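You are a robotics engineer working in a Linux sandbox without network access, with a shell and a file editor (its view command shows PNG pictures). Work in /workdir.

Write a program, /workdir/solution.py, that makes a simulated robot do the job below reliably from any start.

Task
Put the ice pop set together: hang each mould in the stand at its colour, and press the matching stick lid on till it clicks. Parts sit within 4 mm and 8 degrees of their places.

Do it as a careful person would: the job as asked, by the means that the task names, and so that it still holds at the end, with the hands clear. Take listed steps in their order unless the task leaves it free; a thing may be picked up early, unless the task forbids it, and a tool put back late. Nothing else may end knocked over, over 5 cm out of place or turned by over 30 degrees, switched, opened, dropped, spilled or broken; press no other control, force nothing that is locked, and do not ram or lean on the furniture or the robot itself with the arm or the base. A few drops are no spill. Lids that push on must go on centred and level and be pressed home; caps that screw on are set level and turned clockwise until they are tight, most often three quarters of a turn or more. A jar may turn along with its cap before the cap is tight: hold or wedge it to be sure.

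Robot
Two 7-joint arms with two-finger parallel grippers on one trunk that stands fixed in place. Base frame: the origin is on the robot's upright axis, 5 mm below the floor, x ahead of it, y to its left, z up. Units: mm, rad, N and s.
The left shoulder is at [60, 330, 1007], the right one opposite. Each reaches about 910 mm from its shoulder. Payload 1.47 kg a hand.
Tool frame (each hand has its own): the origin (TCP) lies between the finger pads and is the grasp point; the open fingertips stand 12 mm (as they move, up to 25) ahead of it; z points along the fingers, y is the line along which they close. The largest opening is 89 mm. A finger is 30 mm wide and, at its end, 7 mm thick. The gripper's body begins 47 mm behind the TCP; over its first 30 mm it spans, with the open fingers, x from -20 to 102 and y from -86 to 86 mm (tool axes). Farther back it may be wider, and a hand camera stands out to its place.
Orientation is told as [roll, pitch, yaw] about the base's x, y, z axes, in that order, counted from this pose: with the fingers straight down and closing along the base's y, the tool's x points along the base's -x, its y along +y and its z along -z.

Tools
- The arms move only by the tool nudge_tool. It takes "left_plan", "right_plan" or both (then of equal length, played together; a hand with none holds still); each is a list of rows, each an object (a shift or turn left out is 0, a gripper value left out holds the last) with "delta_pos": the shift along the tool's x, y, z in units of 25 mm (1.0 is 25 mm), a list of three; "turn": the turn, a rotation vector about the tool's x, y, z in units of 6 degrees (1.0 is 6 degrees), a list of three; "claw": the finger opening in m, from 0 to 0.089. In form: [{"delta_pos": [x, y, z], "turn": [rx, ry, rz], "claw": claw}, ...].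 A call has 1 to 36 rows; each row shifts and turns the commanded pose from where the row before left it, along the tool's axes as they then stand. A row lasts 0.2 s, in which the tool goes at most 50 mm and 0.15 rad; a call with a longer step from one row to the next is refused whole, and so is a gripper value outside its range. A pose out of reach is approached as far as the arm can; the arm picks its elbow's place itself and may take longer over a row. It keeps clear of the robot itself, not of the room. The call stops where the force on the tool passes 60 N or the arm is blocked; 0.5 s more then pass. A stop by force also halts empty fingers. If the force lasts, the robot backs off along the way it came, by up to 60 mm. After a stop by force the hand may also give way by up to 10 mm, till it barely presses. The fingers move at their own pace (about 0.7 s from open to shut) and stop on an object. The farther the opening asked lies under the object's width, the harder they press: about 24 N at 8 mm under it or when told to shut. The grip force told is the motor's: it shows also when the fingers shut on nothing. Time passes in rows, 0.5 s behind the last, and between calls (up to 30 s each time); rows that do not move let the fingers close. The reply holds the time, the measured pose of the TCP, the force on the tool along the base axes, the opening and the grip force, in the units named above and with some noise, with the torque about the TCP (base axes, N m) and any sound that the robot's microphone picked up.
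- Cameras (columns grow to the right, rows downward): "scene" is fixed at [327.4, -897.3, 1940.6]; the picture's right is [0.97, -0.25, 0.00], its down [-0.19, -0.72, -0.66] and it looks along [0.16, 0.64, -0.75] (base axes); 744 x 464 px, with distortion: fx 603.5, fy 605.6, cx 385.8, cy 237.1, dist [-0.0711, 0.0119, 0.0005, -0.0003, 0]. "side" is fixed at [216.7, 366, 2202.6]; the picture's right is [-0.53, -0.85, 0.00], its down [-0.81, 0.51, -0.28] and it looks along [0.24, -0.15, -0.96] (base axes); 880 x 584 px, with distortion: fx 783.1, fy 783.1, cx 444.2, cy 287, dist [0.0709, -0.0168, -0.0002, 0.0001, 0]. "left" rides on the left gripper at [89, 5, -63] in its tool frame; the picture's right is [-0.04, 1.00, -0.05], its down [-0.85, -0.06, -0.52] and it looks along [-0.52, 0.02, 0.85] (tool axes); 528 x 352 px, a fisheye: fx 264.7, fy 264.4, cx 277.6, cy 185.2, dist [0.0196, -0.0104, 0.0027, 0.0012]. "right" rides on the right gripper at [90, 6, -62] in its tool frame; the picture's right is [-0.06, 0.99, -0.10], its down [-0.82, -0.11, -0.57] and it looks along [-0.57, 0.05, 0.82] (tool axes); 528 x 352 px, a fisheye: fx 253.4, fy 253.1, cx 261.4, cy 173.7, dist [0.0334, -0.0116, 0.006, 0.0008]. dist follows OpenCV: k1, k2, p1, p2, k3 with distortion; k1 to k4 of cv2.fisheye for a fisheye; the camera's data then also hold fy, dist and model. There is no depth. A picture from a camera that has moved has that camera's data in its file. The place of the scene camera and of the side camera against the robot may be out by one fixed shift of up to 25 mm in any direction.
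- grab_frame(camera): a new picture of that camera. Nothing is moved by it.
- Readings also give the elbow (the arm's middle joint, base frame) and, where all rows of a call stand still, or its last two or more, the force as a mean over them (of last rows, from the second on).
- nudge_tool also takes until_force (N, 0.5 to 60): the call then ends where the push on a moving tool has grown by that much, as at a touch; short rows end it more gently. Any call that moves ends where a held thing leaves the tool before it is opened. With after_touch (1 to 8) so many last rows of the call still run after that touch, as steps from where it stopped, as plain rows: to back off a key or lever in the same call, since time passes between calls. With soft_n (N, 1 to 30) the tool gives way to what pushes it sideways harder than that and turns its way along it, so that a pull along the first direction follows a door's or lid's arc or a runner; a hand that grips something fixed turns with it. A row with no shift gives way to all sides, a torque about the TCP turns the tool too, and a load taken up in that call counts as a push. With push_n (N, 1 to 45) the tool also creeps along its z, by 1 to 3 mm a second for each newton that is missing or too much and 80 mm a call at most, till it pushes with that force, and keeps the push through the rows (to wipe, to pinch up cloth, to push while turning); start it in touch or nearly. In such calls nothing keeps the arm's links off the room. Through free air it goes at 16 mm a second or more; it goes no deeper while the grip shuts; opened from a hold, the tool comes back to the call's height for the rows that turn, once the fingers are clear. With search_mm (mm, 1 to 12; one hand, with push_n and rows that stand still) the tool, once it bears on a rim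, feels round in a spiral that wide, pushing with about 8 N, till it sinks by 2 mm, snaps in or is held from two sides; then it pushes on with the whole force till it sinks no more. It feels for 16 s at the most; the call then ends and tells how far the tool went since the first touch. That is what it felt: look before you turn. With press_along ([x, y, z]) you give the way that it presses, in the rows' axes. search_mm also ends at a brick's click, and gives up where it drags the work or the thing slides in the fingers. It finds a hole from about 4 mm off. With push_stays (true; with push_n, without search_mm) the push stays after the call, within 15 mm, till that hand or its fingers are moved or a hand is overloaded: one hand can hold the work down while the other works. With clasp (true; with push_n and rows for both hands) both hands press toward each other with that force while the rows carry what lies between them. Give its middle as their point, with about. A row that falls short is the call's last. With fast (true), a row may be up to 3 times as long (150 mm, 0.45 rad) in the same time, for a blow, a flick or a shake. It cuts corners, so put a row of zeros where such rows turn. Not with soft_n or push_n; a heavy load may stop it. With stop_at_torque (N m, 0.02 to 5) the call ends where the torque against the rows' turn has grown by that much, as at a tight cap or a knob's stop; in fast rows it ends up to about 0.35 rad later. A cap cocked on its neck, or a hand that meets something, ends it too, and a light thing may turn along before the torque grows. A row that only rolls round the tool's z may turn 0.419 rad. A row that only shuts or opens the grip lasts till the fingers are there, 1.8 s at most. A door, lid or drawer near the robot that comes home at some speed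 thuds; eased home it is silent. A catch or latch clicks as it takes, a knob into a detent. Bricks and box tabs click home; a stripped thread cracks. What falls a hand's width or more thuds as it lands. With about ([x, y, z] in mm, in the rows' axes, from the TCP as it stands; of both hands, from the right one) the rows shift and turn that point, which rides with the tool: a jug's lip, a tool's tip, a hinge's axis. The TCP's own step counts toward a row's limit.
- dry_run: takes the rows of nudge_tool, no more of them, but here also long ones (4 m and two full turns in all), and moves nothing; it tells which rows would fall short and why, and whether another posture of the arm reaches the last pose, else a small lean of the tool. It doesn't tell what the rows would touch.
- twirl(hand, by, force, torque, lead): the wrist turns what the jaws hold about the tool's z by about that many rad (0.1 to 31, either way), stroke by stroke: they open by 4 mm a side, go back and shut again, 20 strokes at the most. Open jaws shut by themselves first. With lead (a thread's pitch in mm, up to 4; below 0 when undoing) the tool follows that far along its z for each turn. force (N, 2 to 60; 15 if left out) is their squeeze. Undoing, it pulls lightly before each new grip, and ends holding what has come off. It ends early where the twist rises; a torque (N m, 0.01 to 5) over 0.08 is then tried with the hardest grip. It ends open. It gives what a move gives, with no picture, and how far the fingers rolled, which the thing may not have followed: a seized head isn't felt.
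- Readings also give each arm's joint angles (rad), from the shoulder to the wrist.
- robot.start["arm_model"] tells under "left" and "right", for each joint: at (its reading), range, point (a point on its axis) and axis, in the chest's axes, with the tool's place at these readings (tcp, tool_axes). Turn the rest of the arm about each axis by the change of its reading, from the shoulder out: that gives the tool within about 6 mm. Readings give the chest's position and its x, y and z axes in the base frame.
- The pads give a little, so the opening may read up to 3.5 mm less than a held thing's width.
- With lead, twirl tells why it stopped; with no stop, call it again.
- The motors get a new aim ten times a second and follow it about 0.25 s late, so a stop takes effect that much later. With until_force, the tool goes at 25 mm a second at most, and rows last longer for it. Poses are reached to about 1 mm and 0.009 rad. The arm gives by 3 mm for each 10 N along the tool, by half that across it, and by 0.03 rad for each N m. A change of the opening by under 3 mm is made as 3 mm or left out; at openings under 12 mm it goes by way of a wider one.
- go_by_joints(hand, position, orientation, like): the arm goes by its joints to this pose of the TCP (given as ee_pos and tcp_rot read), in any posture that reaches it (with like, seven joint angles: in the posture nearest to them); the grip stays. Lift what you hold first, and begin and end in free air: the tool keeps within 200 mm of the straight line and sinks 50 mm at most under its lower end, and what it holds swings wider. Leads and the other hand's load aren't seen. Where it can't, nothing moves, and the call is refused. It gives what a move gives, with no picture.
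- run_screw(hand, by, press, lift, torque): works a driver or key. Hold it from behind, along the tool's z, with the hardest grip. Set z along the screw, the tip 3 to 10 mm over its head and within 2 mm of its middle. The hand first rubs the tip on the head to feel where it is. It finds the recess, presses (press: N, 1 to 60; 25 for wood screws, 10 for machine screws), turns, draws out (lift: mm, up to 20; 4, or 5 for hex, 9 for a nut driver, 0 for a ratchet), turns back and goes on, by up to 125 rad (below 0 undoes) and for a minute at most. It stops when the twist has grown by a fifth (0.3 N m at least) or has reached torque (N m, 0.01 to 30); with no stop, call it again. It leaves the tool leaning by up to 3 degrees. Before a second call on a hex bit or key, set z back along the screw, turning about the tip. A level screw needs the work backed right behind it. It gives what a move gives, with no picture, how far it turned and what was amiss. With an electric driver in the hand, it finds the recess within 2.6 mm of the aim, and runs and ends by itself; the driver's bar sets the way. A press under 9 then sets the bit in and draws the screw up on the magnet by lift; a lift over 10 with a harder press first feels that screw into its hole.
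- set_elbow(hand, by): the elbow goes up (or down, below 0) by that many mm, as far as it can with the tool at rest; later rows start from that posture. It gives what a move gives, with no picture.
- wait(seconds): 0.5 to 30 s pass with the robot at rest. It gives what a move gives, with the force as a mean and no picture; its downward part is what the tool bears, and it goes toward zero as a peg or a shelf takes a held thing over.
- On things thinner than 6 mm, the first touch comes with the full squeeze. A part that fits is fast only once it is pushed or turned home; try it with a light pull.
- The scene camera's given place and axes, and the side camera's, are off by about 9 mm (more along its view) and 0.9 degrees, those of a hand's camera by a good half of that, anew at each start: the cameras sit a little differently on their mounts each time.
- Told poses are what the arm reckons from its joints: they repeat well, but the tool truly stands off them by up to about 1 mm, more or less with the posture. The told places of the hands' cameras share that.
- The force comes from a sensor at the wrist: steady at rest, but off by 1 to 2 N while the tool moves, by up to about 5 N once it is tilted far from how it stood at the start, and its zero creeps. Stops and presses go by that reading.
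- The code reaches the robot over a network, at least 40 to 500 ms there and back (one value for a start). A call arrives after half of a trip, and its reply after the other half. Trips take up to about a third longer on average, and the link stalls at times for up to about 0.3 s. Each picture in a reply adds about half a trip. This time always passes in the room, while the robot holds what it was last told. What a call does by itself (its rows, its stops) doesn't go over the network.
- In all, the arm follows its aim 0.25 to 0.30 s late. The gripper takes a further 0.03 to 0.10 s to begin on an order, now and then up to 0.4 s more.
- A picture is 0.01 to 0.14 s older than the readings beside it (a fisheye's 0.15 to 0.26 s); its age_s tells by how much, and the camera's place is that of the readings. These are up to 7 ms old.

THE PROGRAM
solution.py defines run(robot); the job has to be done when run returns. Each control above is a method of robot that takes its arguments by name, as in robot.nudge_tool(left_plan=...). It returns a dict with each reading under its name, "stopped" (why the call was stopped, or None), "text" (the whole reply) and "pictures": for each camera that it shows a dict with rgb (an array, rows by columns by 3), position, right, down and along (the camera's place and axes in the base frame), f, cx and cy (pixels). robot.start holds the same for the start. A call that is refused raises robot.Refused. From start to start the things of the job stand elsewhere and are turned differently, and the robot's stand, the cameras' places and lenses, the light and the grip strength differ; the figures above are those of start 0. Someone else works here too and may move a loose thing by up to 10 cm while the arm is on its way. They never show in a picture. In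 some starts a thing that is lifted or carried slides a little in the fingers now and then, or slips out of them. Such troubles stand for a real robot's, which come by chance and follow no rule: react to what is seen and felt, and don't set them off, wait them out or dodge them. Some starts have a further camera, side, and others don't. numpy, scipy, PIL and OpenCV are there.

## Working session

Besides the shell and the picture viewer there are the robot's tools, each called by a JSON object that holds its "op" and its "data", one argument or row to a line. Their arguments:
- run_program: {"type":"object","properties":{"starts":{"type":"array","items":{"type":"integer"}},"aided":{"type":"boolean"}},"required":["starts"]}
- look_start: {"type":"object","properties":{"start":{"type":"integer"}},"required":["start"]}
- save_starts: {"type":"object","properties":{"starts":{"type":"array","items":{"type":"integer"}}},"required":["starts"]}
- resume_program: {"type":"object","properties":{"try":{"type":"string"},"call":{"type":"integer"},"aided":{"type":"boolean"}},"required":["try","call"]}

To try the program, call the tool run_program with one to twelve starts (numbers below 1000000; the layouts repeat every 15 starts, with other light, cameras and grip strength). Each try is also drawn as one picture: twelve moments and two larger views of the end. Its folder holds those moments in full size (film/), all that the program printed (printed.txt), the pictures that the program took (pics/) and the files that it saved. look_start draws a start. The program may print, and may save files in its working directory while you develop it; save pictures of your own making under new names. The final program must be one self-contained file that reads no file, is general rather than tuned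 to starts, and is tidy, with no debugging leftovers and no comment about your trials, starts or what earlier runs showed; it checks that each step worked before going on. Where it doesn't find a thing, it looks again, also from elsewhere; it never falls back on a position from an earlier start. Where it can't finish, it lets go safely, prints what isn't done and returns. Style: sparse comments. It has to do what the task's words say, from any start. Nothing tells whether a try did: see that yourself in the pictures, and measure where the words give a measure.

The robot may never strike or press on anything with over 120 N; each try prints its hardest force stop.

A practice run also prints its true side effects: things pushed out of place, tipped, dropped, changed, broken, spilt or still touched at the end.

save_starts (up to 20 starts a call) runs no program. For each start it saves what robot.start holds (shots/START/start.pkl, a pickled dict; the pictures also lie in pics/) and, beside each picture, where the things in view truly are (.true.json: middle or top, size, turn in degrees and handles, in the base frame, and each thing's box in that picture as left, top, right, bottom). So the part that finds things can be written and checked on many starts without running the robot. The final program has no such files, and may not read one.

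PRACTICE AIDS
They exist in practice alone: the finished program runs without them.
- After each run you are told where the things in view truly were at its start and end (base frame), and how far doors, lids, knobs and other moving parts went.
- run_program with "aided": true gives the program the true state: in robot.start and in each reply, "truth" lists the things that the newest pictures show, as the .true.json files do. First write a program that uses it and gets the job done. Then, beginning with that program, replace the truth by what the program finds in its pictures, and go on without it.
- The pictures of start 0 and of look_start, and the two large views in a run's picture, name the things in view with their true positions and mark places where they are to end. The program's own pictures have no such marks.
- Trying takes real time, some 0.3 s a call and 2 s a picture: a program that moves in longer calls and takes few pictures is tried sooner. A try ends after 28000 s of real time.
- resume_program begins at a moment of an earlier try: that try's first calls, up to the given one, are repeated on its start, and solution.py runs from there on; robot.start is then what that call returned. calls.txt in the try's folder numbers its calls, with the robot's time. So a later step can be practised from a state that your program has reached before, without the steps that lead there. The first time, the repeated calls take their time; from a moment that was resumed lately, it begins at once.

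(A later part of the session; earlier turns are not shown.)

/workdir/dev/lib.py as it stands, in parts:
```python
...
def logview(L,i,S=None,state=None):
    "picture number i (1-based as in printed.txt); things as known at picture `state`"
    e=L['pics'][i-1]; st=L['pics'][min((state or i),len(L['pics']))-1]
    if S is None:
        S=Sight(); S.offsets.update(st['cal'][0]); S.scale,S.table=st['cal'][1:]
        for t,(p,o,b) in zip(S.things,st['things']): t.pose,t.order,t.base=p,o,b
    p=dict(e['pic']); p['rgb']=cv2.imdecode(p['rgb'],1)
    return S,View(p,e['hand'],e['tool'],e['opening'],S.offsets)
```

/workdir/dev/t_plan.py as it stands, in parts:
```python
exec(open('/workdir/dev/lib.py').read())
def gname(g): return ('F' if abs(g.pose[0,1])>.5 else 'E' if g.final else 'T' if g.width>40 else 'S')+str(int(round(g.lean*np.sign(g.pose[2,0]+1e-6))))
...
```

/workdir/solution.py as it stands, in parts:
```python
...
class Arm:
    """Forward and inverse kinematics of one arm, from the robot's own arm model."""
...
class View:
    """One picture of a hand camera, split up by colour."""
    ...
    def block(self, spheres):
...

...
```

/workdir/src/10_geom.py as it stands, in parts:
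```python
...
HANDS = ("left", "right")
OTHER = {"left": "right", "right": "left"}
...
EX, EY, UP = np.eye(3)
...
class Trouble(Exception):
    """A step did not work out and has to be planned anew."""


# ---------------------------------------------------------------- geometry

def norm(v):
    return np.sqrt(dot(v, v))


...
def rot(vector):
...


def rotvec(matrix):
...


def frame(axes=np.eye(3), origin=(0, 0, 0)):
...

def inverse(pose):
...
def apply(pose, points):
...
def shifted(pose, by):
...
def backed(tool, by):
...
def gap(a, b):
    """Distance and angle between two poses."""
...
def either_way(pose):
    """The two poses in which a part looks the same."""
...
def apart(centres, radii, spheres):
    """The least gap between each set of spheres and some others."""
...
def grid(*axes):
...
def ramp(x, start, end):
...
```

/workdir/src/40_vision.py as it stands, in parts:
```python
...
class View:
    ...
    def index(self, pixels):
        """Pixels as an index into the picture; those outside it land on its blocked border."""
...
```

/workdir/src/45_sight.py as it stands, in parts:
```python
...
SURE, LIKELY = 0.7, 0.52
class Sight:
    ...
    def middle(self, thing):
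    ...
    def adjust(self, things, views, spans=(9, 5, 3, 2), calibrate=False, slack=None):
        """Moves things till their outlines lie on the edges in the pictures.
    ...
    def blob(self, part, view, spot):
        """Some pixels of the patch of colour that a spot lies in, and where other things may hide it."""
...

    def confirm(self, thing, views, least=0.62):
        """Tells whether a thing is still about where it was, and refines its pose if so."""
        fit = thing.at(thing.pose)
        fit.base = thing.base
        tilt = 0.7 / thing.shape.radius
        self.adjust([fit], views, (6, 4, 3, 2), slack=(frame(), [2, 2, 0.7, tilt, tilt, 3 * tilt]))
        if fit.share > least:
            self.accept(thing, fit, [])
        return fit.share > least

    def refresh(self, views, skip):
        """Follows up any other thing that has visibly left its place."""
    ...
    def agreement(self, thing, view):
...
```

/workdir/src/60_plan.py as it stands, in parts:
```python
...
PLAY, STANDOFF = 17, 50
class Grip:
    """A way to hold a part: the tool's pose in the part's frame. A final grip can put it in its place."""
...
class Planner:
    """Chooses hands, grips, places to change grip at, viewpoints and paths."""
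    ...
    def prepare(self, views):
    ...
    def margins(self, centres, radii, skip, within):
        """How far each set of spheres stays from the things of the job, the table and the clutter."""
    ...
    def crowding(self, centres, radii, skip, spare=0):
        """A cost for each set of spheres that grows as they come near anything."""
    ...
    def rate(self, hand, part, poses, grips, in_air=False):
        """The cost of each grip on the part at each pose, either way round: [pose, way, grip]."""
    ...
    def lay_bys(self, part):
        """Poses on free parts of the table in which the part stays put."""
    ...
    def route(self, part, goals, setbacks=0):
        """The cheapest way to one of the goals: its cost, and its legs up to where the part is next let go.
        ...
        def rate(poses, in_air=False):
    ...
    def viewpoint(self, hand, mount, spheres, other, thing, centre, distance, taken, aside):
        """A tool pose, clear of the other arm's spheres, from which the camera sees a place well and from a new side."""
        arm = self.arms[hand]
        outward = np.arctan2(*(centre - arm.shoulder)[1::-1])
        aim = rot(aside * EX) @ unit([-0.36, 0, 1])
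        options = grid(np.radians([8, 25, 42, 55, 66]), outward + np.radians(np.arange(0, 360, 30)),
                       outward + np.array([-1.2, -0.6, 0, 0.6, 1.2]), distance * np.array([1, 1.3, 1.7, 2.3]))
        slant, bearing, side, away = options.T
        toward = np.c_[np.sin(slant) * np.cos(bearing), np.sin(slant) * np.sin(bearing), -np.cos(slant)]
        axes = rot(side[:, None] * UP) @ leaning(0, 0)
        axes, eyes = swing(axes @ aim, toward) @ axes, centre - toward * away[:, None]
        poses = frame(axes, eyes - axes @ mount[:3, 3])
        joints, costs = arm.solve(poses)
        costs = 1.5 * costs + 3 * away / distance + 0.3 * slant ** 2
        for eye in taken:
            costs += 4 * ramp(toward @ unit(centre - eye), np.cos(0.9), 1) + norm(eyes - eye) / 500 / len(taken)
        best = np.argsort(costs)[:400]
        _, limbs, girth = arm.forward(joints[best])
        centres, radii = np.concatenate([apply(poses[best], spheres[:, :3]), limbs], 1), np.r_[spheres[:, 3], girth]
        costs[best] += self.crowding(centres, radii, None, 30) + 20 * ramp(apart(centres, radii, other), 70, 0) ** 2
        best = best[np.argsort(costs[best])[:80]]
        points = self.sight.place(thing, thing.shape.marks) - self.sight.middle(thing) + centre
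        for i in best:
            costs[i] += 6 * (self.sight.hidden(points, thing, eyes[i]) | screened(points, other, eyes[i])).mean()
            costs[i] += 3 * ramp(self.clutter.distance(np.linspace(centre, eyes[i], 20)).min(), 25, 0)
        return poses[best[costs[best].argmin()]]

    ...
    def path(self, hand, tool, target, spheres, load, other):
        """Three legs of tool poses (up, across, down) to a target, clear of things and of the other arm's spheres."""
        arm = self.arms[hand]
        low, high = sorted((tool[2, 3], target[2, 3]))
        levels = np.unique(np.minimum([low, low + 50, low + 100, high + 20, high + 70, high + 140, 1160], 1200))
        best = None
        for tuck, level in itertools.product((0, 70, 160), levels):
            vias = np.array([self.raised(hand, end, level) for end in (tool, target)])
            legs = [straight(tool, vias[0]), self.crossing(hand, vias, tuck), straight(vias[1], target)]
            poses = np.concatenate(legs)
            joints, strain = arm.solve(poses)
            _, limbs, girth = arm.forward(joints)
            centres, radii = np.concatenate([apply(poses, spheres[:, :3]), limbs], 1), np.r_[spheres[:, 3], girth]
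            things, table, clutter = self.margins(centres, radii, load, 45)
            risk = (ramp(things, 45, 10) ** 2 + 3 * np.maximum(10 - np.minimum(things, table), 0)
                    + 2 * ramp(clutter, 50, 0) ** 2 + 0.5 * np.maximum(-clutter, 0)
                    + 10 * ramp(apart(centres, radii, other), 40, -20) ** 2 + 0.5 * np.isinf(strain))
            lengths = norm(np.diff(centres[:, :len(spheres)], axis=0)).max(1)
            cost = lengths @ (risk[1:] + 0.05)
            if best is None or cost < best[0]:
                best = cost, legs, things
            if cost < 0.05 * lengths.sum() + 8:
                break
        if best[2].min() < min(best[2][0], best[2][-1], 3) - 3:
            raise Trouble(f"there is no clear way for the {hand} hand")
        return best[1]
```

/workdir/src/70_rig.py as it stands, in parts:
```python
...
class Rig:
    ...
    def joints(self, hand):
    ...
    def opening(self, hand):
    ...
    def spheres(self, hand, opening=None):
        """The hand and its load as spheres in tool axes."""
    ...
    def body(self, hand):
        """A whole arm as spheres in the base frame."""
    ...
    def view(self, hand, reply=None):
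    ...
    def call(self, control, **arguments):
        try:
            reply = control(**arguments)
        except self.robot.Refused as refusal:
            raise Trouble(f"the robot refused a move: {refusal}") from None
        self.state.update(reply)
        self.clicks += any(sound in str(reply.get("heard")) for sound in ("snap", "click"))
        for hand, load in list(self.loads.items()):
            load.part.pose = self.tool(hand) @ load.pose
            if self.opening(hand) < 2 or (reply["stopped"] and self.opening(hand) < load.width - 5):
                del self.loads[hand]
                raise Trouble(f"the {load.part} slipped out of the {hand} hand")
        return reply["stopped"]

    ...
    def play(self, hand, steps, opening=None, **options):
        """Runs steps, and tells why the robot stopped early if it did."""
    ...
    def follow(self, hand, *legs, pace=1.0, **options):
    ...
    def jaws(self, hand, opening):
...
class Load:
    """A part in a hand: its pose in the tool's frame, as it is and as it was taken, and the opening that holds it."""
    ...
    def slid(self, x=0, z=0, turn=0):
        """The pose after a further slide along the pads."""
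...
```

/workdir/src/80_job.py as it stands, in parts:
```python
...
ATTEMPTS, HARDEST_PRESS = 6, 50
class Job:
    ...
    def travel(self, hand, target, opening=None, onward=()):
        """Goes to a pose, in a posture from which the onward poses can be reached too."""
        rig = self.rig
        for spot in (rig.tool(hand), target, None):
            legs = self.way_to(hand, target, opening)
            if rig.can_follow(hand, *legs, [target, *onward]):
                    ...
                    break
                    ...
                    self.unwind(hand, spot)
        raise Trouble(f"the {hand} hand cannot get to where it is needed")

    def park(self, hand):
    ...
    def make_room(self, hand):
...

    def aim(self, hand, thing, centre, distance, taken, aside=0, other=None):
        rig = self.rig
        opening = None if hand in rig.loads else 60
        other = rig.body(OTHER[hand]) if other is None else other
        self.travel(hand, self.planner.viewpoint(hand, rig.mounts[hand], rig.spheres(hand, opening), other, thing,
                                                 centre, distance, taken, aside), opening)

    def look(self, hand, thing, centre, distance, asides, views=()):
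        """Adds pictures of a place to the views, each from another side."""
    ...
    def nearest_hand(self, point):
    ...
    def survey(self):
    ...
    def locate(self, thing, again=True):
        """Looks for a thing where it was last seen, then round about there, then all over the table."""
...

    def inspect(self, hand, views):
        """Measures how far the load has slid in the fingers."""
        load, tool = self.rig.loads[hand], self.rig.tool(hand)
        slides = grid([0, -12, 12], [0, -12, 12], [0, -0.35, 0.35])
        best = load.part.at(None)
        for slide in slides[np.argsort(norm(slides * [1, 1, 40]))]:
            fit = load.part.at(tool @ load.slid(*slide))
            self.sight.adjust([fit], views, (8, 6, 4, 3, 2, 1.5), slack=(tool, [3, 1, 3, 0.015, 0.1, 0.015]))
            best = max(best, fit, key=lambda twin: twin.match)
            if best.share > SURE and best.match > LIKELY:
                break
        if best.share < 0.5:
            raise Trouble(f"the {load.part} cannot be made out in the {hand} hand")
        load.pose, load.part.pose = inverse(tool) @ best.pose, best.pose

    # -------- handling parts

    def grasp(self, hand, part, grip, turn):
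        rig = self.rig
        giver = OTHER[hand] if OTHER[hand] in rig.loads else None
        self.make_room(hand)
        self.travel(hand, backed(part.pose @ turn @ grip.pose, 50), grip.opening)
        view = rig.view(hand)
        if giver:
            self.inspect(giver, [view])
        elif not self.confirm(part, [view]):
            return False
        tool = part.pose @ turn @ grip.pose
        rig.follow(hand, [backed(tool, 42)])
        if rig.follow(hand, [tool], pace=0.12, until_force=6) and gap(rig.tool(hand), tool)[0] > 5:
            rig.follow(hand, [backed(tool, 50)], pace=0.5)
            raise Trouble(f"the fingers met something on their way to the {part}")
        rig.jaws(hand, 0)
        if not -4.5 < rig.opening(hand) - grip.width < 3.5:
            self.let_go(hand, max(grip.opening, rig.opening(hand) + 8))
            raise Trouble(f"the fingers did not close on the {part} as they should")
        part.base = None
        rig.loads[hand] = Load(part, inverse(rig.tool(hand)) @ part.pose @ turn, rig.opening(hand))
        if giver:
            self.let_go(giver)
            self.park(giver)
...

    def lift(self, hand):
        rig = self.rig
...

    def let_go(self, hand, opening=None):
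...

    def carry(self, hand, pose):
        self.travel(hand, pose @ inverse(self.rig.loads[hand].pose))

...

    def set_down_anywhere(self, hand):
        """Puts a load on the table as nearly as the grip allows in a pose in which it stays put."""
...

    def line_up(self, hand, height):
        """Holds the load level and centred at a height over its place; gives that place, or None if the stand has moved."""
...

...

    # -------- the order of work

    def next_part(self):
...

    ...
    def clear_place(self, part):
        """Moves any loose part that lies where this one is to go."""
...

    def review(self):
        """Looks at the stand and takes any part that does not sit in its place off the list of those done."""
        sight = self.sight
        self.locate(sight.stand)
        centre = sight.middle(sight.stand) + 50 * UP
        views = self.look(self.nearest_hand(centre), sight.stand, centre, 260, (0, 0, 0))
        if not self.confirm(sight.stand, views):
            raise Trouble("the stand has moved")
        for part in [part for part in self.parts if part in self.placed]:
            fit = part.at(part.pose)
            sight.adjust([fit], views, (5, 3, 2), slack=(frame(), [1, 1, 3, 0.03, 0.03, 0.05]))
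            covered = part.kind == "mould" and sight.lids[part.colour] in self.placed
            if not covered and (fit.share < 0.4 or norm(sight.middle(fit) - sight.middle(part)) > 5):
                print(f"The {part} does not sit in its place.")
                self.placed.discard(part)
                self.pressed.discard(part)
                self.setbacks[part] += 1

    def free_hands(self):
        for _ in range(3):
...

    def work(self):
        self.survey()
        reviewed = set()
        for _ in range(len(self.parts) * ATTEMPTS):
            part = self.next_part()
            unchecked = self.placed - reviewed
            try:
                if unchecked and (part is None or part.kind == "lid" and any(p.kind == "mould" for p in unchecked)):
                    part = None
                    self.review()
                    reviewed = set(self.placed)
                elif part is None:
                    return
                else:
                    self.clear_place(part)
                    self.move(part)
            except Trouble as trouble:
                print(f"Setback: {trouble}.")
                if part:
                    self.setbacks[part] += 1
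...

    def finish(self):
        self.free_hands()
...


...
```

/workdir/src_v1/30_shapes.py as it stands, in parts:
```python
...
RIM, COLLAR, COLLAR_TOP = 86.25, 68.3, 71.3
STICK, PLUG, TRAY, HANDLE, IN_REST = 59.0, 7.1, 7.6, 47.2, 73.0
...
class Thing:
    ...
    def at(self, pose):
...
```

```bash
cd /workdir && python3 - <<'EOF'
p='src/80_job.py'; s=open(p).read()
old=s[s.index('    def inspect('):s.index('    def lift(')]
new='''    def inspect(self, hand, views):
        """Measures how the load sits in the fingers, and tells whether it could be made out."""
        sight, load, tool = self.sight, self.rig.loads[hand], self.rig.tool(hand)

        def fitted(pose, wobble):
            fit = load.part.at(pose)
            sight.adjust([fit], views, (8, 6, 4, 3, 2, 1.5), slack=(tool, [4, 50 * wobble, 4, wobble, 0.1, wobble]))
            return fit

        best = usual = fitted(tool @ load.slid(), 0.015 * len(views))
        if usual.share < SURE or usual.match < LIKELY:
            slides = grid(range(-24, 25, 8), range(-24, 25, 8), np.linspace(-0.8, 0.8, 9))
            seeds = np.array([tool @ load.slid(*slide) for slide in slides])
            for twist in (0, 0.3, -0.3)[:2 * len(views) - 1]:
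                poses = seeds @ frame(rot(twist * UP))
                blobs = {view: sight.blob(load.part, view, sight.middle(usual)) for view in views}
                misfit = sight.misfit(poses, [(load.part.shape.marks, load.part.colour)], views, blobs)
                for pose in poses[np.argsort(misfit + norm(slides * [1, 1, 40]) / 60)[:4]]:
                    best = max(best, fitted(pose, 0.03 * len(views)), key=lambda fit: fit.match + 0.08 * (fit is usual))
        if best.share > 0.5:
            load.pose, load.part.pose = inverse(tool) @ best.pose, best.pose
            load.taken = load.taken if best is usual else load.pose
        return best.share > 0.5

    def seated(self, part, views):
        fit = part.at(self.sight.goal(part))
        self.sight.adjust([fit], views, (5, 3, 2), slack=(frame(), [1, 1, 3, 0.03, 0.03, 0.05]))
        return fit.share > 0.45 and np.all(gap(fit.pose, self.sight.goal(part)) < np.array([5, 0.14]))

    def both_views(self):
        return [self.rig.view(hand) for hand in HANDS]

    # -------- handling parts

    def grasp(self, hand, part, grip, turn):
        """Takes a part from where it lies or from the other hand; tells whether it was still there."""
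        rig = self.rig
        giver = OTHER[hand] if OTHER[hand] in rig.loads else None
        self.make_room(hand)
        tool = part.pose @ turn @ grip.pose
        self.travel(hand, backed(tool, STANDOFF), grip.opening, [tool, shifted(tool, 50 * UP)])
        if giver:
            if not self.inspect(giver, self.both_views()):
                raise Trouble(f"the {part} cannot be made out in the {giver} hand")
        elif not self.sight.confirm(part, [rig.view(hand)], LIKELY):
            return False
        tool = part.pose @ turn @ grip.pose
        rig.follow(hand, [backed(tool, STANDOFF - 8)])
        rig.follow(hand, [tool], pace=0.12, until_force=6)
        if gap(rig.tool(hand), tool)[0] > 5:
            rig.follow(hand, [backed(tool, STANDOFF)], pace=0.5)
            raise Trouble(f"the fingers met something on their way to the {part}")
        rig.jaws(hand, 0)
        if not -4.5 < rig.opening(hand) - grip.width < 3.5:
            self.let_go(hand, max(grip.opening, rig.opening(hand) + 8))
            raise Trouble(f"the fingers did not close on the {part} as they should")
        part.base = None
        if giver:
            del rig.loads[giver]
        rig.loads[hand] = Load(part, inverse(rig.tool(hand)) @ part.pose @ turn, rig.opening(hand))
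        if giver:
            self.let_go(giver)
            self.park(giver)
        else:
            self.lift(hand)
        self.inspect(hand, [rig.view(hand)])
        return True

'''
s=s.replace(old,new)
old=s[s.index('    def carry('):s.index('    def set_down_anywhere(')]
new='''    def carry(self, hand, pose, above=0):
        tool = pose @ inverse(self.rig.loads[hand].pose)
        self.travel(hand, shifted(tool, above * UP), onward=[tool])

    def steer(self, hand, pose, **options):
        return self.rig.follow(hand, [pose @ inverse(self.rig.loads[hand].pose)], **options)

    def set_down(self, hand, pose):
        self.make_room(hand)
        self.carry(hand, pose, 35)
        self.inspect(hand, [self.rig.view(hand)])
        if not self.steer(hand, shifted(pose, 15 * UP), pace=0.3, until_force=5):
            self.steer(hand, shifted(pose, -4 * UP), pace=0.05, until_force=3)
        self.let_go(hand)

'''
s=s.replace(old,new)
old=s[s.index('    def line_up('):s.index('    # -------- the order of work')]
new='''    def best_goal(self, hand):
        """The place of the load, turned the way that suits the grip on it."""
        load = self.rig.loads[hand]
        goals = np.array(either_way(self.sight.goal(load.part)))
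        costs = self.planner.rate(hand, load.part, shifted(goals[:1], 4 * UP), [Grip(inverse(load.pose), load.width)]).ravel()
        if costs.min() > 22:
            raise Trouble(f"the {load.part} cannot go into its place the way it sits in the fingers")
        return goals[np.argmin(costs + [2 * gap(goal, load.part.pose)[1] for goal in goals])]

    def line_up(self, hand, height):
        """Holds the load level and centred at a height over its place; gives that place, or None if it is far off."""
        sight, part = self.sight, self.rig.loads[hand].part
        for _ in range(4):
            views = self.both_views()
            if not self.inspect(hand, views):
                return None
            if not sight.confirm(sight.stand, views, SURE):
                sight.refresh(views, part)
                if height > 40 and not sight.confirm(sight.stand, views, SURE):
                    self.locate(sight.stand)
                return None
            goal = self.best_goal(hand)
            off = gap(part.pose, shifted(goal, height * UP))
            if off[0] > height / 2 or off[1] > height / 100:
                return None
            self.steer(hand, shifted(goal, height * UP), pace=0.4)
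            if off[0] < 5 and off[1] < 0.08:
                return goal
        return None

    def put_in_place(self, hand, goal):
        rig, sight, part = self.rig, self.sight, self.rig.loads[hand].part
        hover = sight.scale * (COLLAR if part.kind == "mould" else STICK) + 28
        for _ in range(4):
            self.carry(hand, goal, hover)
            with suppress(Trouble):
                self.aim(OTHER[hand], part, sight.middle(part), 220, [(rig.tool(hand) @ rig.mounts[hand])[:3, 3]])
            if hand not in rig.loads:
                break
            place = self.line_up(hand, hover)
            if place is not None and (self.hang if part.kind == "mould" else self.press_on)(hand, place):
                self.let_go(hand)
                part.pose = place
                if part.kind == "mould" and not self.seated(part, self.both_views()):
                    break
                self.placed.add(part)
                return
            rise = goal[2, 3] + hover - part.pose[2, 3]
            if rise > 25:
                self.steer(hand, shifted(part.pose, rise * UP), pace=0.3)
            goal = self.best_goal(hand)
            self.make_room(hand)
        raise Trouble(f"the {part} did not go into its place")

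    def hang(self, hand, place):
        part = self.rig.loads[hand].part
        if not self.steer(hand, shifted(place, 8 * UP), pace=0.12, until_force=4):
            self.steer(hand, shifted(place, -3 * UP), pace=0.04, until_force=3)
        return part.pose[2, 3] - place[2, 3] < 25

    def press_on(self, hand, place):
        part = self.rig.loads[hand].part
        if self.steer(hand, shifted(place, 19 * UP), pace=0.12, until_force=4):
            return False
        place = self.line_up(hand, 18)
        if place is None:
            return False
        if self.push_home(hand, place):
            return True
        # without a click, the lid is on only if it lifts its mould
        self.steer(hand, shifted(part.pose, 25 * UP), pace=0.2)
        views, mould = self.both_views(), self.sight.moulds[part.colour]
        stays, comes = (sum(self.sight.agreement(mould.at(shifted(mould.pose, rise * UP)), view) for view in views)
                        for rise in (0, 25))
        if comes > stays + 0.3:
            self.push_home(hand, place)
        return comes > stays + 0.3

    def push_home(self, hand, place):
        """Presses a lid down, giving way to side forces, and eases off again; tells whether it clicked."""
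        rig = self.rig
        part, clicks, unloaded = rig.loads[hand].part, rig.clicks, rig.force(hand)
        self.steer(hand, shifted(place, -4 * UP), pace=0.04, until_force=3)
        axes, pushed, extra = rig.tool(hand)[:3, :3], np.zeros(3), 1
        while pushed[2] > -70 and extra >= 0:
            force = rig.force(hand) - unloaded
            if force[2] > HARDEST_PRESS or (force[2] > 12 and part.pose[2, 3] - place[2, 3] > 7 and rig.clicks == clicks):
                break
            step = np.r_[np.clip(0.2 * force[:2], -1.2, 1.2), -2.0]
            pushed += step
            if rig.play(hand, [frame(origin=step @ axes)]):
                pushed[:] = 0
                break
            extra -= rig.clicks > clicks
        eased = min(max((rig.force(hand) - unloaded)[2], 0) / 1.2, -pushed[2]) / max(-pushed[2], 1)
        for _ in range(5):
            if (rig.force(hand) - unloaded)[2] > 6:
                rig.play(hand, [frame(origin=-0.25 * eased * pushed @ axes)])
        return rig.clicks > clicks

    def move(self, part, aside=False):
        """Takes a part to its place, or out of the way, changing grip as often as needed."""
        for _ in range(5):
            self.locate(part)
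            goals = self.planner.lay_bys(part) if aside else self.sight.goal(part)[None]
            if part.kind == "mould" and not aside and gap(part.pose, goals[0])[0] < 3.5 and part.pose[2, 2] > 0.995:
                self.placed.add(part)
                return
            cost, legs = self.planner.route(part, goals, self.setbacks[part])
            if cost > 40 + 30 * self.setbacks[part]:
                raise Trouble(f"no hand can get at the {part} and take it to its place")
            for hand, grip, turn, pose, place in legs:
                if not self.grasp(hand, part, grip, turn):
                    break
                {"air": self.carry, "table": self.set_down, "goal": self.put_in_place}[place](hand, pose)
            else:
                if aside or part in self.placed:
                    return
        raise Trouble(f"the {part} does not get any nearer to its place")

'''
s=s.replace(old,new)
old=s[s.index('    def review('):s.index('    def free_hands(')]
new='''    def review(self):
        """Looks at the stand and takes any part that does not sit in its place off the list of those done."""
        sight = self.sight
        self.locate(sight.stand)
        centre = sight.middle(sight.stand) + 50 * UP
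        views = self.look(self.nearest_hand(centre), sight.stand, centre, 260, (0, 0, 0))
        if not sight.confirm(sight.stand, views, LIKELY):
            raise Trouble("the stand has moved")
        for mould, lid in zip(sight.moulds.values(), sight.lids.values()):
            top = lid if lid in self.placed else mould
            if top in self.placed and not self.seated(top, views):
                print(f"The {top} does not sit in its place.")
                self.placed.discard(top)
                self.setbacks[top] += ATTEMPTS if top is lid else 1

'''
s=s.replace(old,new)
old=s[s.index('    def work('):s.index('    def finish(')]
new='''    def work(self):
        self.survey()
        for _ in range(len(self.parts) * ATTEMPTS):
            part = self.next_part()
            try:
                if part:
                    self.clear_place(part)
                    self.move(part)
                else:
                    self.review()
                    if not self.next_part():
                        return
            except Trouble as trouble:
                print(f"Setback: {trouble}.")
                if part:
                    self.setbacks[part] += 1
                self.free_hands()

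'''
s=s.replace(old,new)
open(p,'w').write(s)
p='src/45_sight.py'; s=open(p).read()
s=s.replace("def confirm(self, thing, views, least=0.62):","def confirm(self, thing, views, least):")
open(p,'w').write(s)
p='src/60_plan.py'; s=open(p).read()
s=s.replace('''        costs[best] += self.crowding(centres, radii, None, 30) + 20 * ramp(apart(centres, radii, other), 70, 0) ** 2
''','''        room = apart(centres, radii, np.r_[other, other[other[:, 3] > 15] - [0, 0, 90, 0]])
        costs[best] += self.crowding(centres, radii, None, 30) + 20 * ramp(room, 70, 0) ** 2
''')
open(p,'w').write(s)
p='src/80_job.py'; s=open(p).read()
s=s.replace("aside=0, other=None):","aside=0):").replace('''        other = rig.body(OTHER[hand]) if other is None else other
        self.travel(hand, self.planner.viewpoint(hand, rig.mounts[hand], rig.spheres(hand, opening), other, thing,
                                                 centre, distance, taken, aside), opening)''','''        self.travel(hand, self.planner.viewpoint(hand, rig.mounts[hand], rig.spheres(hand, opening), rig.body(OTHER[hand]),
                                                 thing, centre, distance, taken, aside), opening)''')
open(p,'w').write(s)
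p='src/70_rig.py'; s=open(p).read()
s=s.replace('''                del self.loads[hand]
''','''                del self.loads[hand]
                load.part.pose = frame(rot(np.pi / 2 * EY), [*load.part.pose[:2, 3], self.sight.table + 18])
''')
open(p,'w').write(s)
EOF
```

```text
(no output)
```

```bash
cd /workdir && python3 - <<'EOF'
p='src/10_geom.py'; s=open(p).read()
s=s.replace('''planned anew."""

''','''planned anew."""


class Stuck(Trouble):
    """An arm cannot go where it is sent."""

''',1)
open(p,'w').write(s)
p='src/60_plan.py'; s=open(p).read()
s=s.replace('raise Trouble(f"there is no clear way','raise Stuck(f"there is no clear way')
open(p,'w').write(s)
p='src/70_rig.py'; s=open(p).read()
s=s.replace('raise Trouble(f"the robot refused','raise Stuck(f"the robot refused')
open(p,'w').write(s)
p='src/80_job.py'; s=open(p).read()
s=s.replace('raise Trouble(f"the {hand} hand cannot get','raise Stuck(f"the {hand} hand cannot get')
a=s.index('    def free_hands(')
s=s[:a].replace('suppress(Trouble)','suppress(Stuck)')+s[a:]
s=s.replace('''            if hand not in rig.loads:
                break
''','')
open(p,'w').write(s)
EOF
cat > dev/rec.py <<'EOF'


# ======== dev recorder
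import pickle, time, traceback
np.set_printoptions(precision=1, suppress=True, linewidth=200)
def _gname(g): return ('R' if abs(g.pose[2,1])>.5 else 'F' if abs(g.pose[0,1])>.5 else 'E' if g.final else 'T' if g.width>40 else 'S')+str(int(round(g.lean*np.sign(g.pose[2,0]+1e-6))))
def _tname(t): return {'stand':'mould stand','rest':'wooden lid rest','mould':t.colour+' ice pop mould','lid':t.colour+' stick lid'}[t.kind]
_print = print
def run(robot):
    global print
    job = Job(robot); rig, S = job.rig, job.sight; pics = []; T = {}; n = [0]; out = open('log.txt', 'w'); moves = []
    def say(*a): _print(f"[{n[0]} p{len(pics)} t{rig.state['clock']:.0f}]", *a, file=out, flush=True)
    def print(*a): say('>>>', *a); _print(*a)
    def terr(t):
        if t.pose is None or _tname(t) not in T: return ''
        g=T[_tname(t)]; R=t.pose[:3,:3]; tilt=np.degrees(np.arccos(np.clip(R[2,2],-1,1)))
        yaw=np.degrees(np.arctan2(R[1,0],R[0,0])) if tilt<30 else np.degrees(np.arctan2(-R[0,1],R[1,1]))
        return 'err' + str(np.r_[S.middle(t)-g['centre'],(yaw-g['yaw']+90)%180-90,tilt-g['tilt']])
    def where(t): return 'None' if t.pose is None else f"{S.middle(t)} tilt {np.degrees(np.arccos(np.clip(t.pose[2,2],-1,1))):.0f} m{t.match:.2f}"
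    def rel(a, b): d = inverse(a) @ b; return np.r_[d[:3, 3], np.degrees(rotvec(d[:3, :3]))]
    def wrap(obj, name, after, before=None):
        f = getattr(obj, name)
        def g(*a, **k):
            b = before(*a, **k) if before else None
            r = f(*a, **k); after(r, b, *a, **k); return r
        setattr(obj, name, g)
    view0 = rig.view
    def view(hand):
        r = robot.grab_frame(camera=hand); n[0] += 1
        for t in r.get('truth', []): T[t['name']] = t
        p = dict(r['pictures'][hand]); p['rgb'] = cv2.imencode('.png', p['rgb'])[1]
        pics.append(dict(pic=p, hand=hand, tool=rig.tool(hand), opening=rig.opening(hand), truth=dict(T), call=n[0], cal=(dict(S.offsets), S.scale, S.table),
                         things=[(t.pose, t.order, t.base) for t in S.things], by=traceback.extract_stack()[-2].name, other=rig.body(OTHER[hand]),
                         placed=[str(t) for t in S.placed], loads={h: (str(l.part), l.pose, l.taken, l.width) for h, l in rig.loads.items()}, joints=rig.joints(hand)))
        return view0(hand, r)
    rig.view = view
    def count(*a, **k): n[0] += 1
    def called(r, b, control, **k):
        if r and 'as much as was asked' not in r: say('STOP', r[:160])
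        if 'heard' in rig.state: say('heard', rig.state.pop('heard'))
        if not any('plan' in x for x in k): say('swing', k['hand'])
        moves.append((n[0], {h: (rig.tool(h), rig.joints(h), rig.force(h), rig.opening(h)) for h in HANDS}))
    wrap(rig, 'call', called, count)
    wrap(rig, 'can_follow', lambda r, b, h, *a: r or say('cannot follow', h, rig.joints(h)), count)
    last = {}
    wrap(S, 'adjust', lambda r, b, things, *a, **k: last.update({str(t): t for t in things}))
    def surveyed(r, b):
        say('survey scale', round(S.scale * 247, 1), 'table', round(S.table, 1), T.get('mould stand', {}).get('foot_top_z'), *[np.r_[o[:3,3],np.degrees(rotvec(o[:3,:3]))] for o in S.offsets.values()])
        for t in S.things: say('    ', t, where(t), terr(t))
    wrap(job, 'survey', surveyed)
    wrap(job, 'locate', lambda r, b, t, **k: say('locate', t, where(t), terr(t)))
    wrap(S, 'find', lambda r, b, t, *a: job.planner.clutter and say('FIND', t, where(r), terr(r)))
    wrap(S, 'confirm', lambda r, b, t, *a: say('confirm', t, r, round(last[str(t)].share, 2), rel(b, t.pose), terr(t)), lambda t, *a: t.pose)
    wrap(job, 'inspect', lambda r, b, h, v: say('inspect', len(v), r, 'RETAKEN' * (b[1] is not rig.loads[h].taken), [(round(float(S.agreement(rig.loads[h].part, x)), 2), int(norm(x.eye - S.middle(rig.loads[h].part)))) for x in v], rel(b[0], rig.loads[h].pose), terr(rig.loads[h].part)), lambda h, v: (rig.loads[h].pose, rig.loads[h].taken))
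    wrap(job, 'seated', lambda r, b, t, v: say('seated', t, r, round(last[str(t)].share, 2), rel(S.goal(t), last[str(t)].pose)))
    wrap(job.planner, 'route', lambda r, b, t, *a: say('ROUTE', t, round(r[0], 1), [(l[0], _gname(l[1]), l[4]) for l in r[1]]))
    def pathed(r, b, hand, tool, target, sp, load, other):
        ps = np.concatenate(r); m = job.planner.margins(apply(ps, sp[:, :3]), sp[:, 3], load, 45)
        if m.min() < 8: say('tight path', hand, m.min(1), m[0, [0, -1]])
    wrap(job.planner, 'path', pathed)
    wrap(rig, 'jaws', lambda r, b, h, o: o or say('closed', rig.opening(h), rig.force(h)))
    wrap(job, 'hang', lambda r, b, h, p: say('hang', r, rel(p, rig.loads[h].part.pose), rig.force(h)))
    trace = []
    wrap(rig, 'play', lambda r, b, h, *a, **k: trace.append((rig.tool(h)[:3, 3], rig.force(h), rig.clicks)))
    def pressed(r, b, h, p):
        dz = rig.loads[h].part.pose[2, 3] - p[2, 3] - rig.tool(h)[2, 3]
        say('press', r, ' '.join(f"{x[2]+dz:.1f}:{f[2]:.0f}/{norm(f[:2]):.0f}{'*' * (c > trace[0][2])}" for x, f, c in trace[::2 if r else 1]))
    wrap(job, 'push_home', pressed, lambda *a: trace.clear())
    try:
        job.work()
    except Trouble as trouble:
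        print(f"Cannot go on: {trouble}.")
    except Exception:
        print(traceback.format_exc())
    finally:
        pickle.dump(dict(pics=pics, moves=moves, start={k: v for k, v in robot.start.items() if k != 'pictures'}), open('log.pkl', 'wb'))
        job.finish(); say('cpu', round(time.process_time()))
EOF
python3 - <<'EOF'
p='/workdir/dev/lib.py'; s=open(p).read()
s=s.replace("t.pose,t.order,t.base=p,o,b\n","t.pose,t.order,t.base=p,o,b\n        S.placed.update(t for t in S.things if str(t) in st.get('placed',[]))\n")
s=s.replace("    return S,View(p,e['hand'],e['tool'],e['opening'],S.offsets)","    v=View(p,e['hand'],e['tool'],e['opening'],S.offsets)\n    if 'other' in e: v.block(e['other'])\n    return S,v")
s+='''def gname(g): return ('R' if abs(g.pose[2,1])>.5 else 'F' if abs(g.pose[0,1])>.5 else 'E' if g.final else 'T' if g.width>40 else 'S')+str(int(round(g.lean*np.sign(g.pose[2,0]+1e-6))))
def logplanner(L):
    S0,_=logview(L,19); P=Planner(S0,{h:Arm(L['start'],h) for h in HANDS}); P.prepare([logview(L,i,S0)[1] for i in range(1,13)]); return P
'''
open(p,'w').write(s)
p='/workdir/dev/t_plan.py'; s=open(p).read().split('\n'); del s[1]; open(p,'w').write('\n'.join(s).replace('P.goal','S.goal'))
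EOF
dev/build.sh dev; python3 -m pyflakes solution.py 2>&1 | head; ls runs/008_start111; df -h /workdir | tail -1; du -sh runs/006_start111; export OMP_NUM_THREADS=1; (python3 dev/t_plan.py 106 107 108 > /tmp/a.txt 2>&1 & python3 dev/t_plan.py 109 112 113 > /tmp/b.txt 2>&1; wait); cat /tmp/a.txt /tmp/b.txt
```

```text
1889 solution.py
python3.13: No module named pyflakes
calls.txt
film
film.png
pics
printed.txt
solution.py
travel.pkl
/dev/vda        252G  2.2G   79G   3% /
96M	runs/006_start111
106 7 pi(2.2)lE50 gr(1.3)lE40 pu(1.3)lE-40 or(0.6)lF-20 | pi(7.0)lE50 gr(6.9)rE-70(1.5)lE40 pu(9.5)lR90(1.4)lE40 or(0.4)lE10
107 6 or(1.4)lF40 pu(0.8)lF40 gr(0.7)lF30 pi(0.7)lF30 | or(25.9)rE50(6.1)rE60 pu(22.7)rR90>lF50 gr(1.5)rE40 pi(3.4)rF50
108 3 or(0.6)lF-20 pu(0.6)lF-10 gr(0.6)lF-20 pi(0.6)lF-20 | or(1.9)lE-30 pu(1.9)lE-30 gr(12.4)lF90>rS100>lF0 pi(3.9)lE-50
109 7 pi(1.1)lE20 gr(1.1)lE20 pu(0.6)lF-20 or(1.8)lE30 | pi(1.4)lE30 gr(6.8)rS125>lE10 pu(10.2)lR90(1.9)lE40 or(8.7)rS-80>lF10
112 3 or(1.3)lE40 pu(0.8)rF40 gr(1.4)lE30 pi(0.5)lF-10 | or(9.6)rR90(1.3)lE40 pu(1.1)lE30 gr(1.5)rE-30 pi(0.1)lF10
113 4 pi(0.9)lF40 gr(0.6)lF30 pu(0.7)lF30 or(0.5)lF20 | pi(1.0)lF40 gr(7.1)rT90>lF30 pu(12.1)rR90>lF50 or(0.6)lF30
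```

{"op": "run_program", "data": {
  "starts": [111,0,106],
  "aided": true
}}

```text
start 111: the program ran to its end; ended at 671 s after 440 calls; force stops 0; side effects: none; picture: runs/009_start111/film.png
truly, at the start (base frame, mm): mould stand middle [623.0, 19.0, 766.0], turned 90.0 degrees; orange ice pop mould middle [721.0, 176.0, 771.0], turned 95.0 degrees; purple ice pop mould middle [702.0, 288.0, 771.0], turned 12.0 degrees; green ice pop mould middle [836.0, 254.0, 771.0], turned 132.0 degrees; pink ice pop mould middle [553.0, 197.0, 771.0], turned -92.0 degrees; orange stick lid middle [628.0, -269.0, 793.0], turned 93.0 degrees; purple stick lid middle [624.0, -322.0, 793.0], turned -102.0 degrees; green stick lid middle [588.0, -463.0, 744.0], turned -53.0 degrees; pink stick lid middle [631.0, -215.0, 793.0], turned -93.0 degrees; plastic beaker middle [543.0, 410.0, 783.0], turned 25.0 degrees; wooden lid rest middle [626.0, -295.0, 761.0], turned -93.0 degrees
truly, at the end (base frame, mm): mould stand middle [625.0, 21.0, 766.0], turned 90.0 degrees; orange ice pop mould middle [626.0, -58.0, 779.0], turned 90.0 degrees; purple ice pop mould middle [625.0, -5.0, 779.0], turned 90.0 degrees; green ice pop mould middle [625.0, 47.0, 779.0], turned 89.0 degrees; pink ice pop mould middle [625.0, 100.0, 779.0], turned -90.0 degrees; orange stick lid middle [626.0, -58.0, 814.0], turned 90.0 degrees; purple stick lid middle [625.0, -5.0, 814.0], turned -89.0 degrees; green stick lid middle [625.0, 47.0, 814.0], turned -89.0 degrees; pink stick lid middle [625.0, 100.0, 814.0], turned -89.0 degrees; plastic beaker middle [543.0, 410.0, 783.0], turned 25.0 degrees
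Setback: the green mould is nowhere to be seen.
All moulds hang in the stand with their lids on.

start 0: the program ran to its end; ended at 1056 s after 605 calls; force stops 0; side effects: none; picture: runs/009_start0/film.png
truly, at the start (base frame, mm): mould stand middle [734.0, 114.0, 783.0], turned -169.0 degrees; orange ice pop mould middle [569.0, 277.0, 788.0], turned -87.0 degrees; purple ice pop mould middle [686.0, 297.0, 788.0], turned -38.0 degrees; green ice pop mould middle [768.0, 397.0, 788.0], turned -97.0 degrees; pink ice pop mould middle [556.0, 460.0, 788.0], turned -166.0 degrees; orange stick lid middle [616.0, -204.0, 812.0], turned 88.0 degrees; purple stick lid middle [616.0, -147.0, 812.0], turned 90.0 degrees; green stick lid middle [603.0, -359.0, 760.0], turned -126.0 degrees; pink stick lid middle [616.0, -91.0, 812.0], turned 90.0 degrees
truly, at the end (base frame, mm): mould stand middle [735.0, 113.0, 783.0], turned -169.0 degrees; orange ice pop mould middle [818.0, 129.0, 797.0], turned 9.0 degrees; purple ice pop mould middle [763.0, 117.0, 797.0], turned -169.0 degrees; green ice pop mould middle [707.0, 107.0, 797.0], turned -170.0 degrees; pink ice pop mould middle [652.0, 98.0, 797.0], turned -169.0 degrees; orange stick lid middle [818.0, 129.0, 834.0], turned -169.0 degrees; purple stick lid middle [763.0, 117.0, 834.0], turned -171.0 degrees; green stick lid middle [707.0, 107.0, 834.0], turned -170.0 degrees; pink stick lid middle [652.0, 98.0, 834.0], turned 10.0 degrees; mate tea box middle [484.0, 621.0, 810.0], turned 84.0 degrees
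Setback: the orange mould slipped out of the left hand.
Setback: the orange lid did not go into its place.
Setback: the orange lid slipped out of the left hand.
All moulds hang in the stand with their lids on.

start 106: the program ran to its end; ended at 1115 s after 698 calls; force stops 0; side effects: none; picture: runs/009_start106/film.png
truly, at the start (base frame, mm): mould stand middle [820.0, 161.0, 787.0], turned -33.0 degrees; orange ice pop mould middle [567.0, 241.0, 793.0], turned -9.0 degrees; purple ice pop mould middle [484.0, 408.0, 793.0], turned 166.0 degrees; green ice pop mould middle [639.0, 495.0, 793.0], turned 126.0 degrees; pink ice pop mould middle [699.0, 308.0, 793.0], turned -64.0 degrees; orange stick lid middle [597.0, -43.0, 817.0], turned 102.0 degrees; purple stick lid middle [626.0, 40.0, 772.0], turned 100.0 degrees; green stick lid middle [673.0, -191.0, 765.0], turned 102.0 degrees; pink stick lid middle [609.0, -100.0, 817.0], turned -49.0 degrees; wooden lid rest middle [603.0, -72.0, 782.0], turned -78.0 degrees
truly, at the end (base frame, mm): mould stand middle [823.0, 159.0, 787.0], turned -32.0 degrees; orange ice pop mould middle [749.0, 205.0, 801.0], turned -32.0 degrees; purple ice pop mould middle [798.0, 174.0, 801.0], turned -33.0 degrees; green ice pop mould middle [848.0, 144.0, 801.0], turned 148.0 degrees; pink ice pop mould middle [896.0, 113.0, 801.0], turned -32.0 degrees; orange stick lid middle [749.0, 205.0, 839.0], turned -32.0 degrees; purple stick lid middle [798.0, 174.0, 839.0], turned -33.0 degrees; green stick lid middle [848.0, 144.0, 839.0], turned 147.0 degrees; pink stick lid middle [896.0, 113.0, 839.0], turned -32.0 degrees
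Setback: the fingers met something on their way to the pink lid.
Setback: the fingers met something on their way to the pink lid.
Setback: the orange lid did not go into its place.
Setback: the purple lid did not go into its place.
All moulds hang in the stand with their lids on.
```

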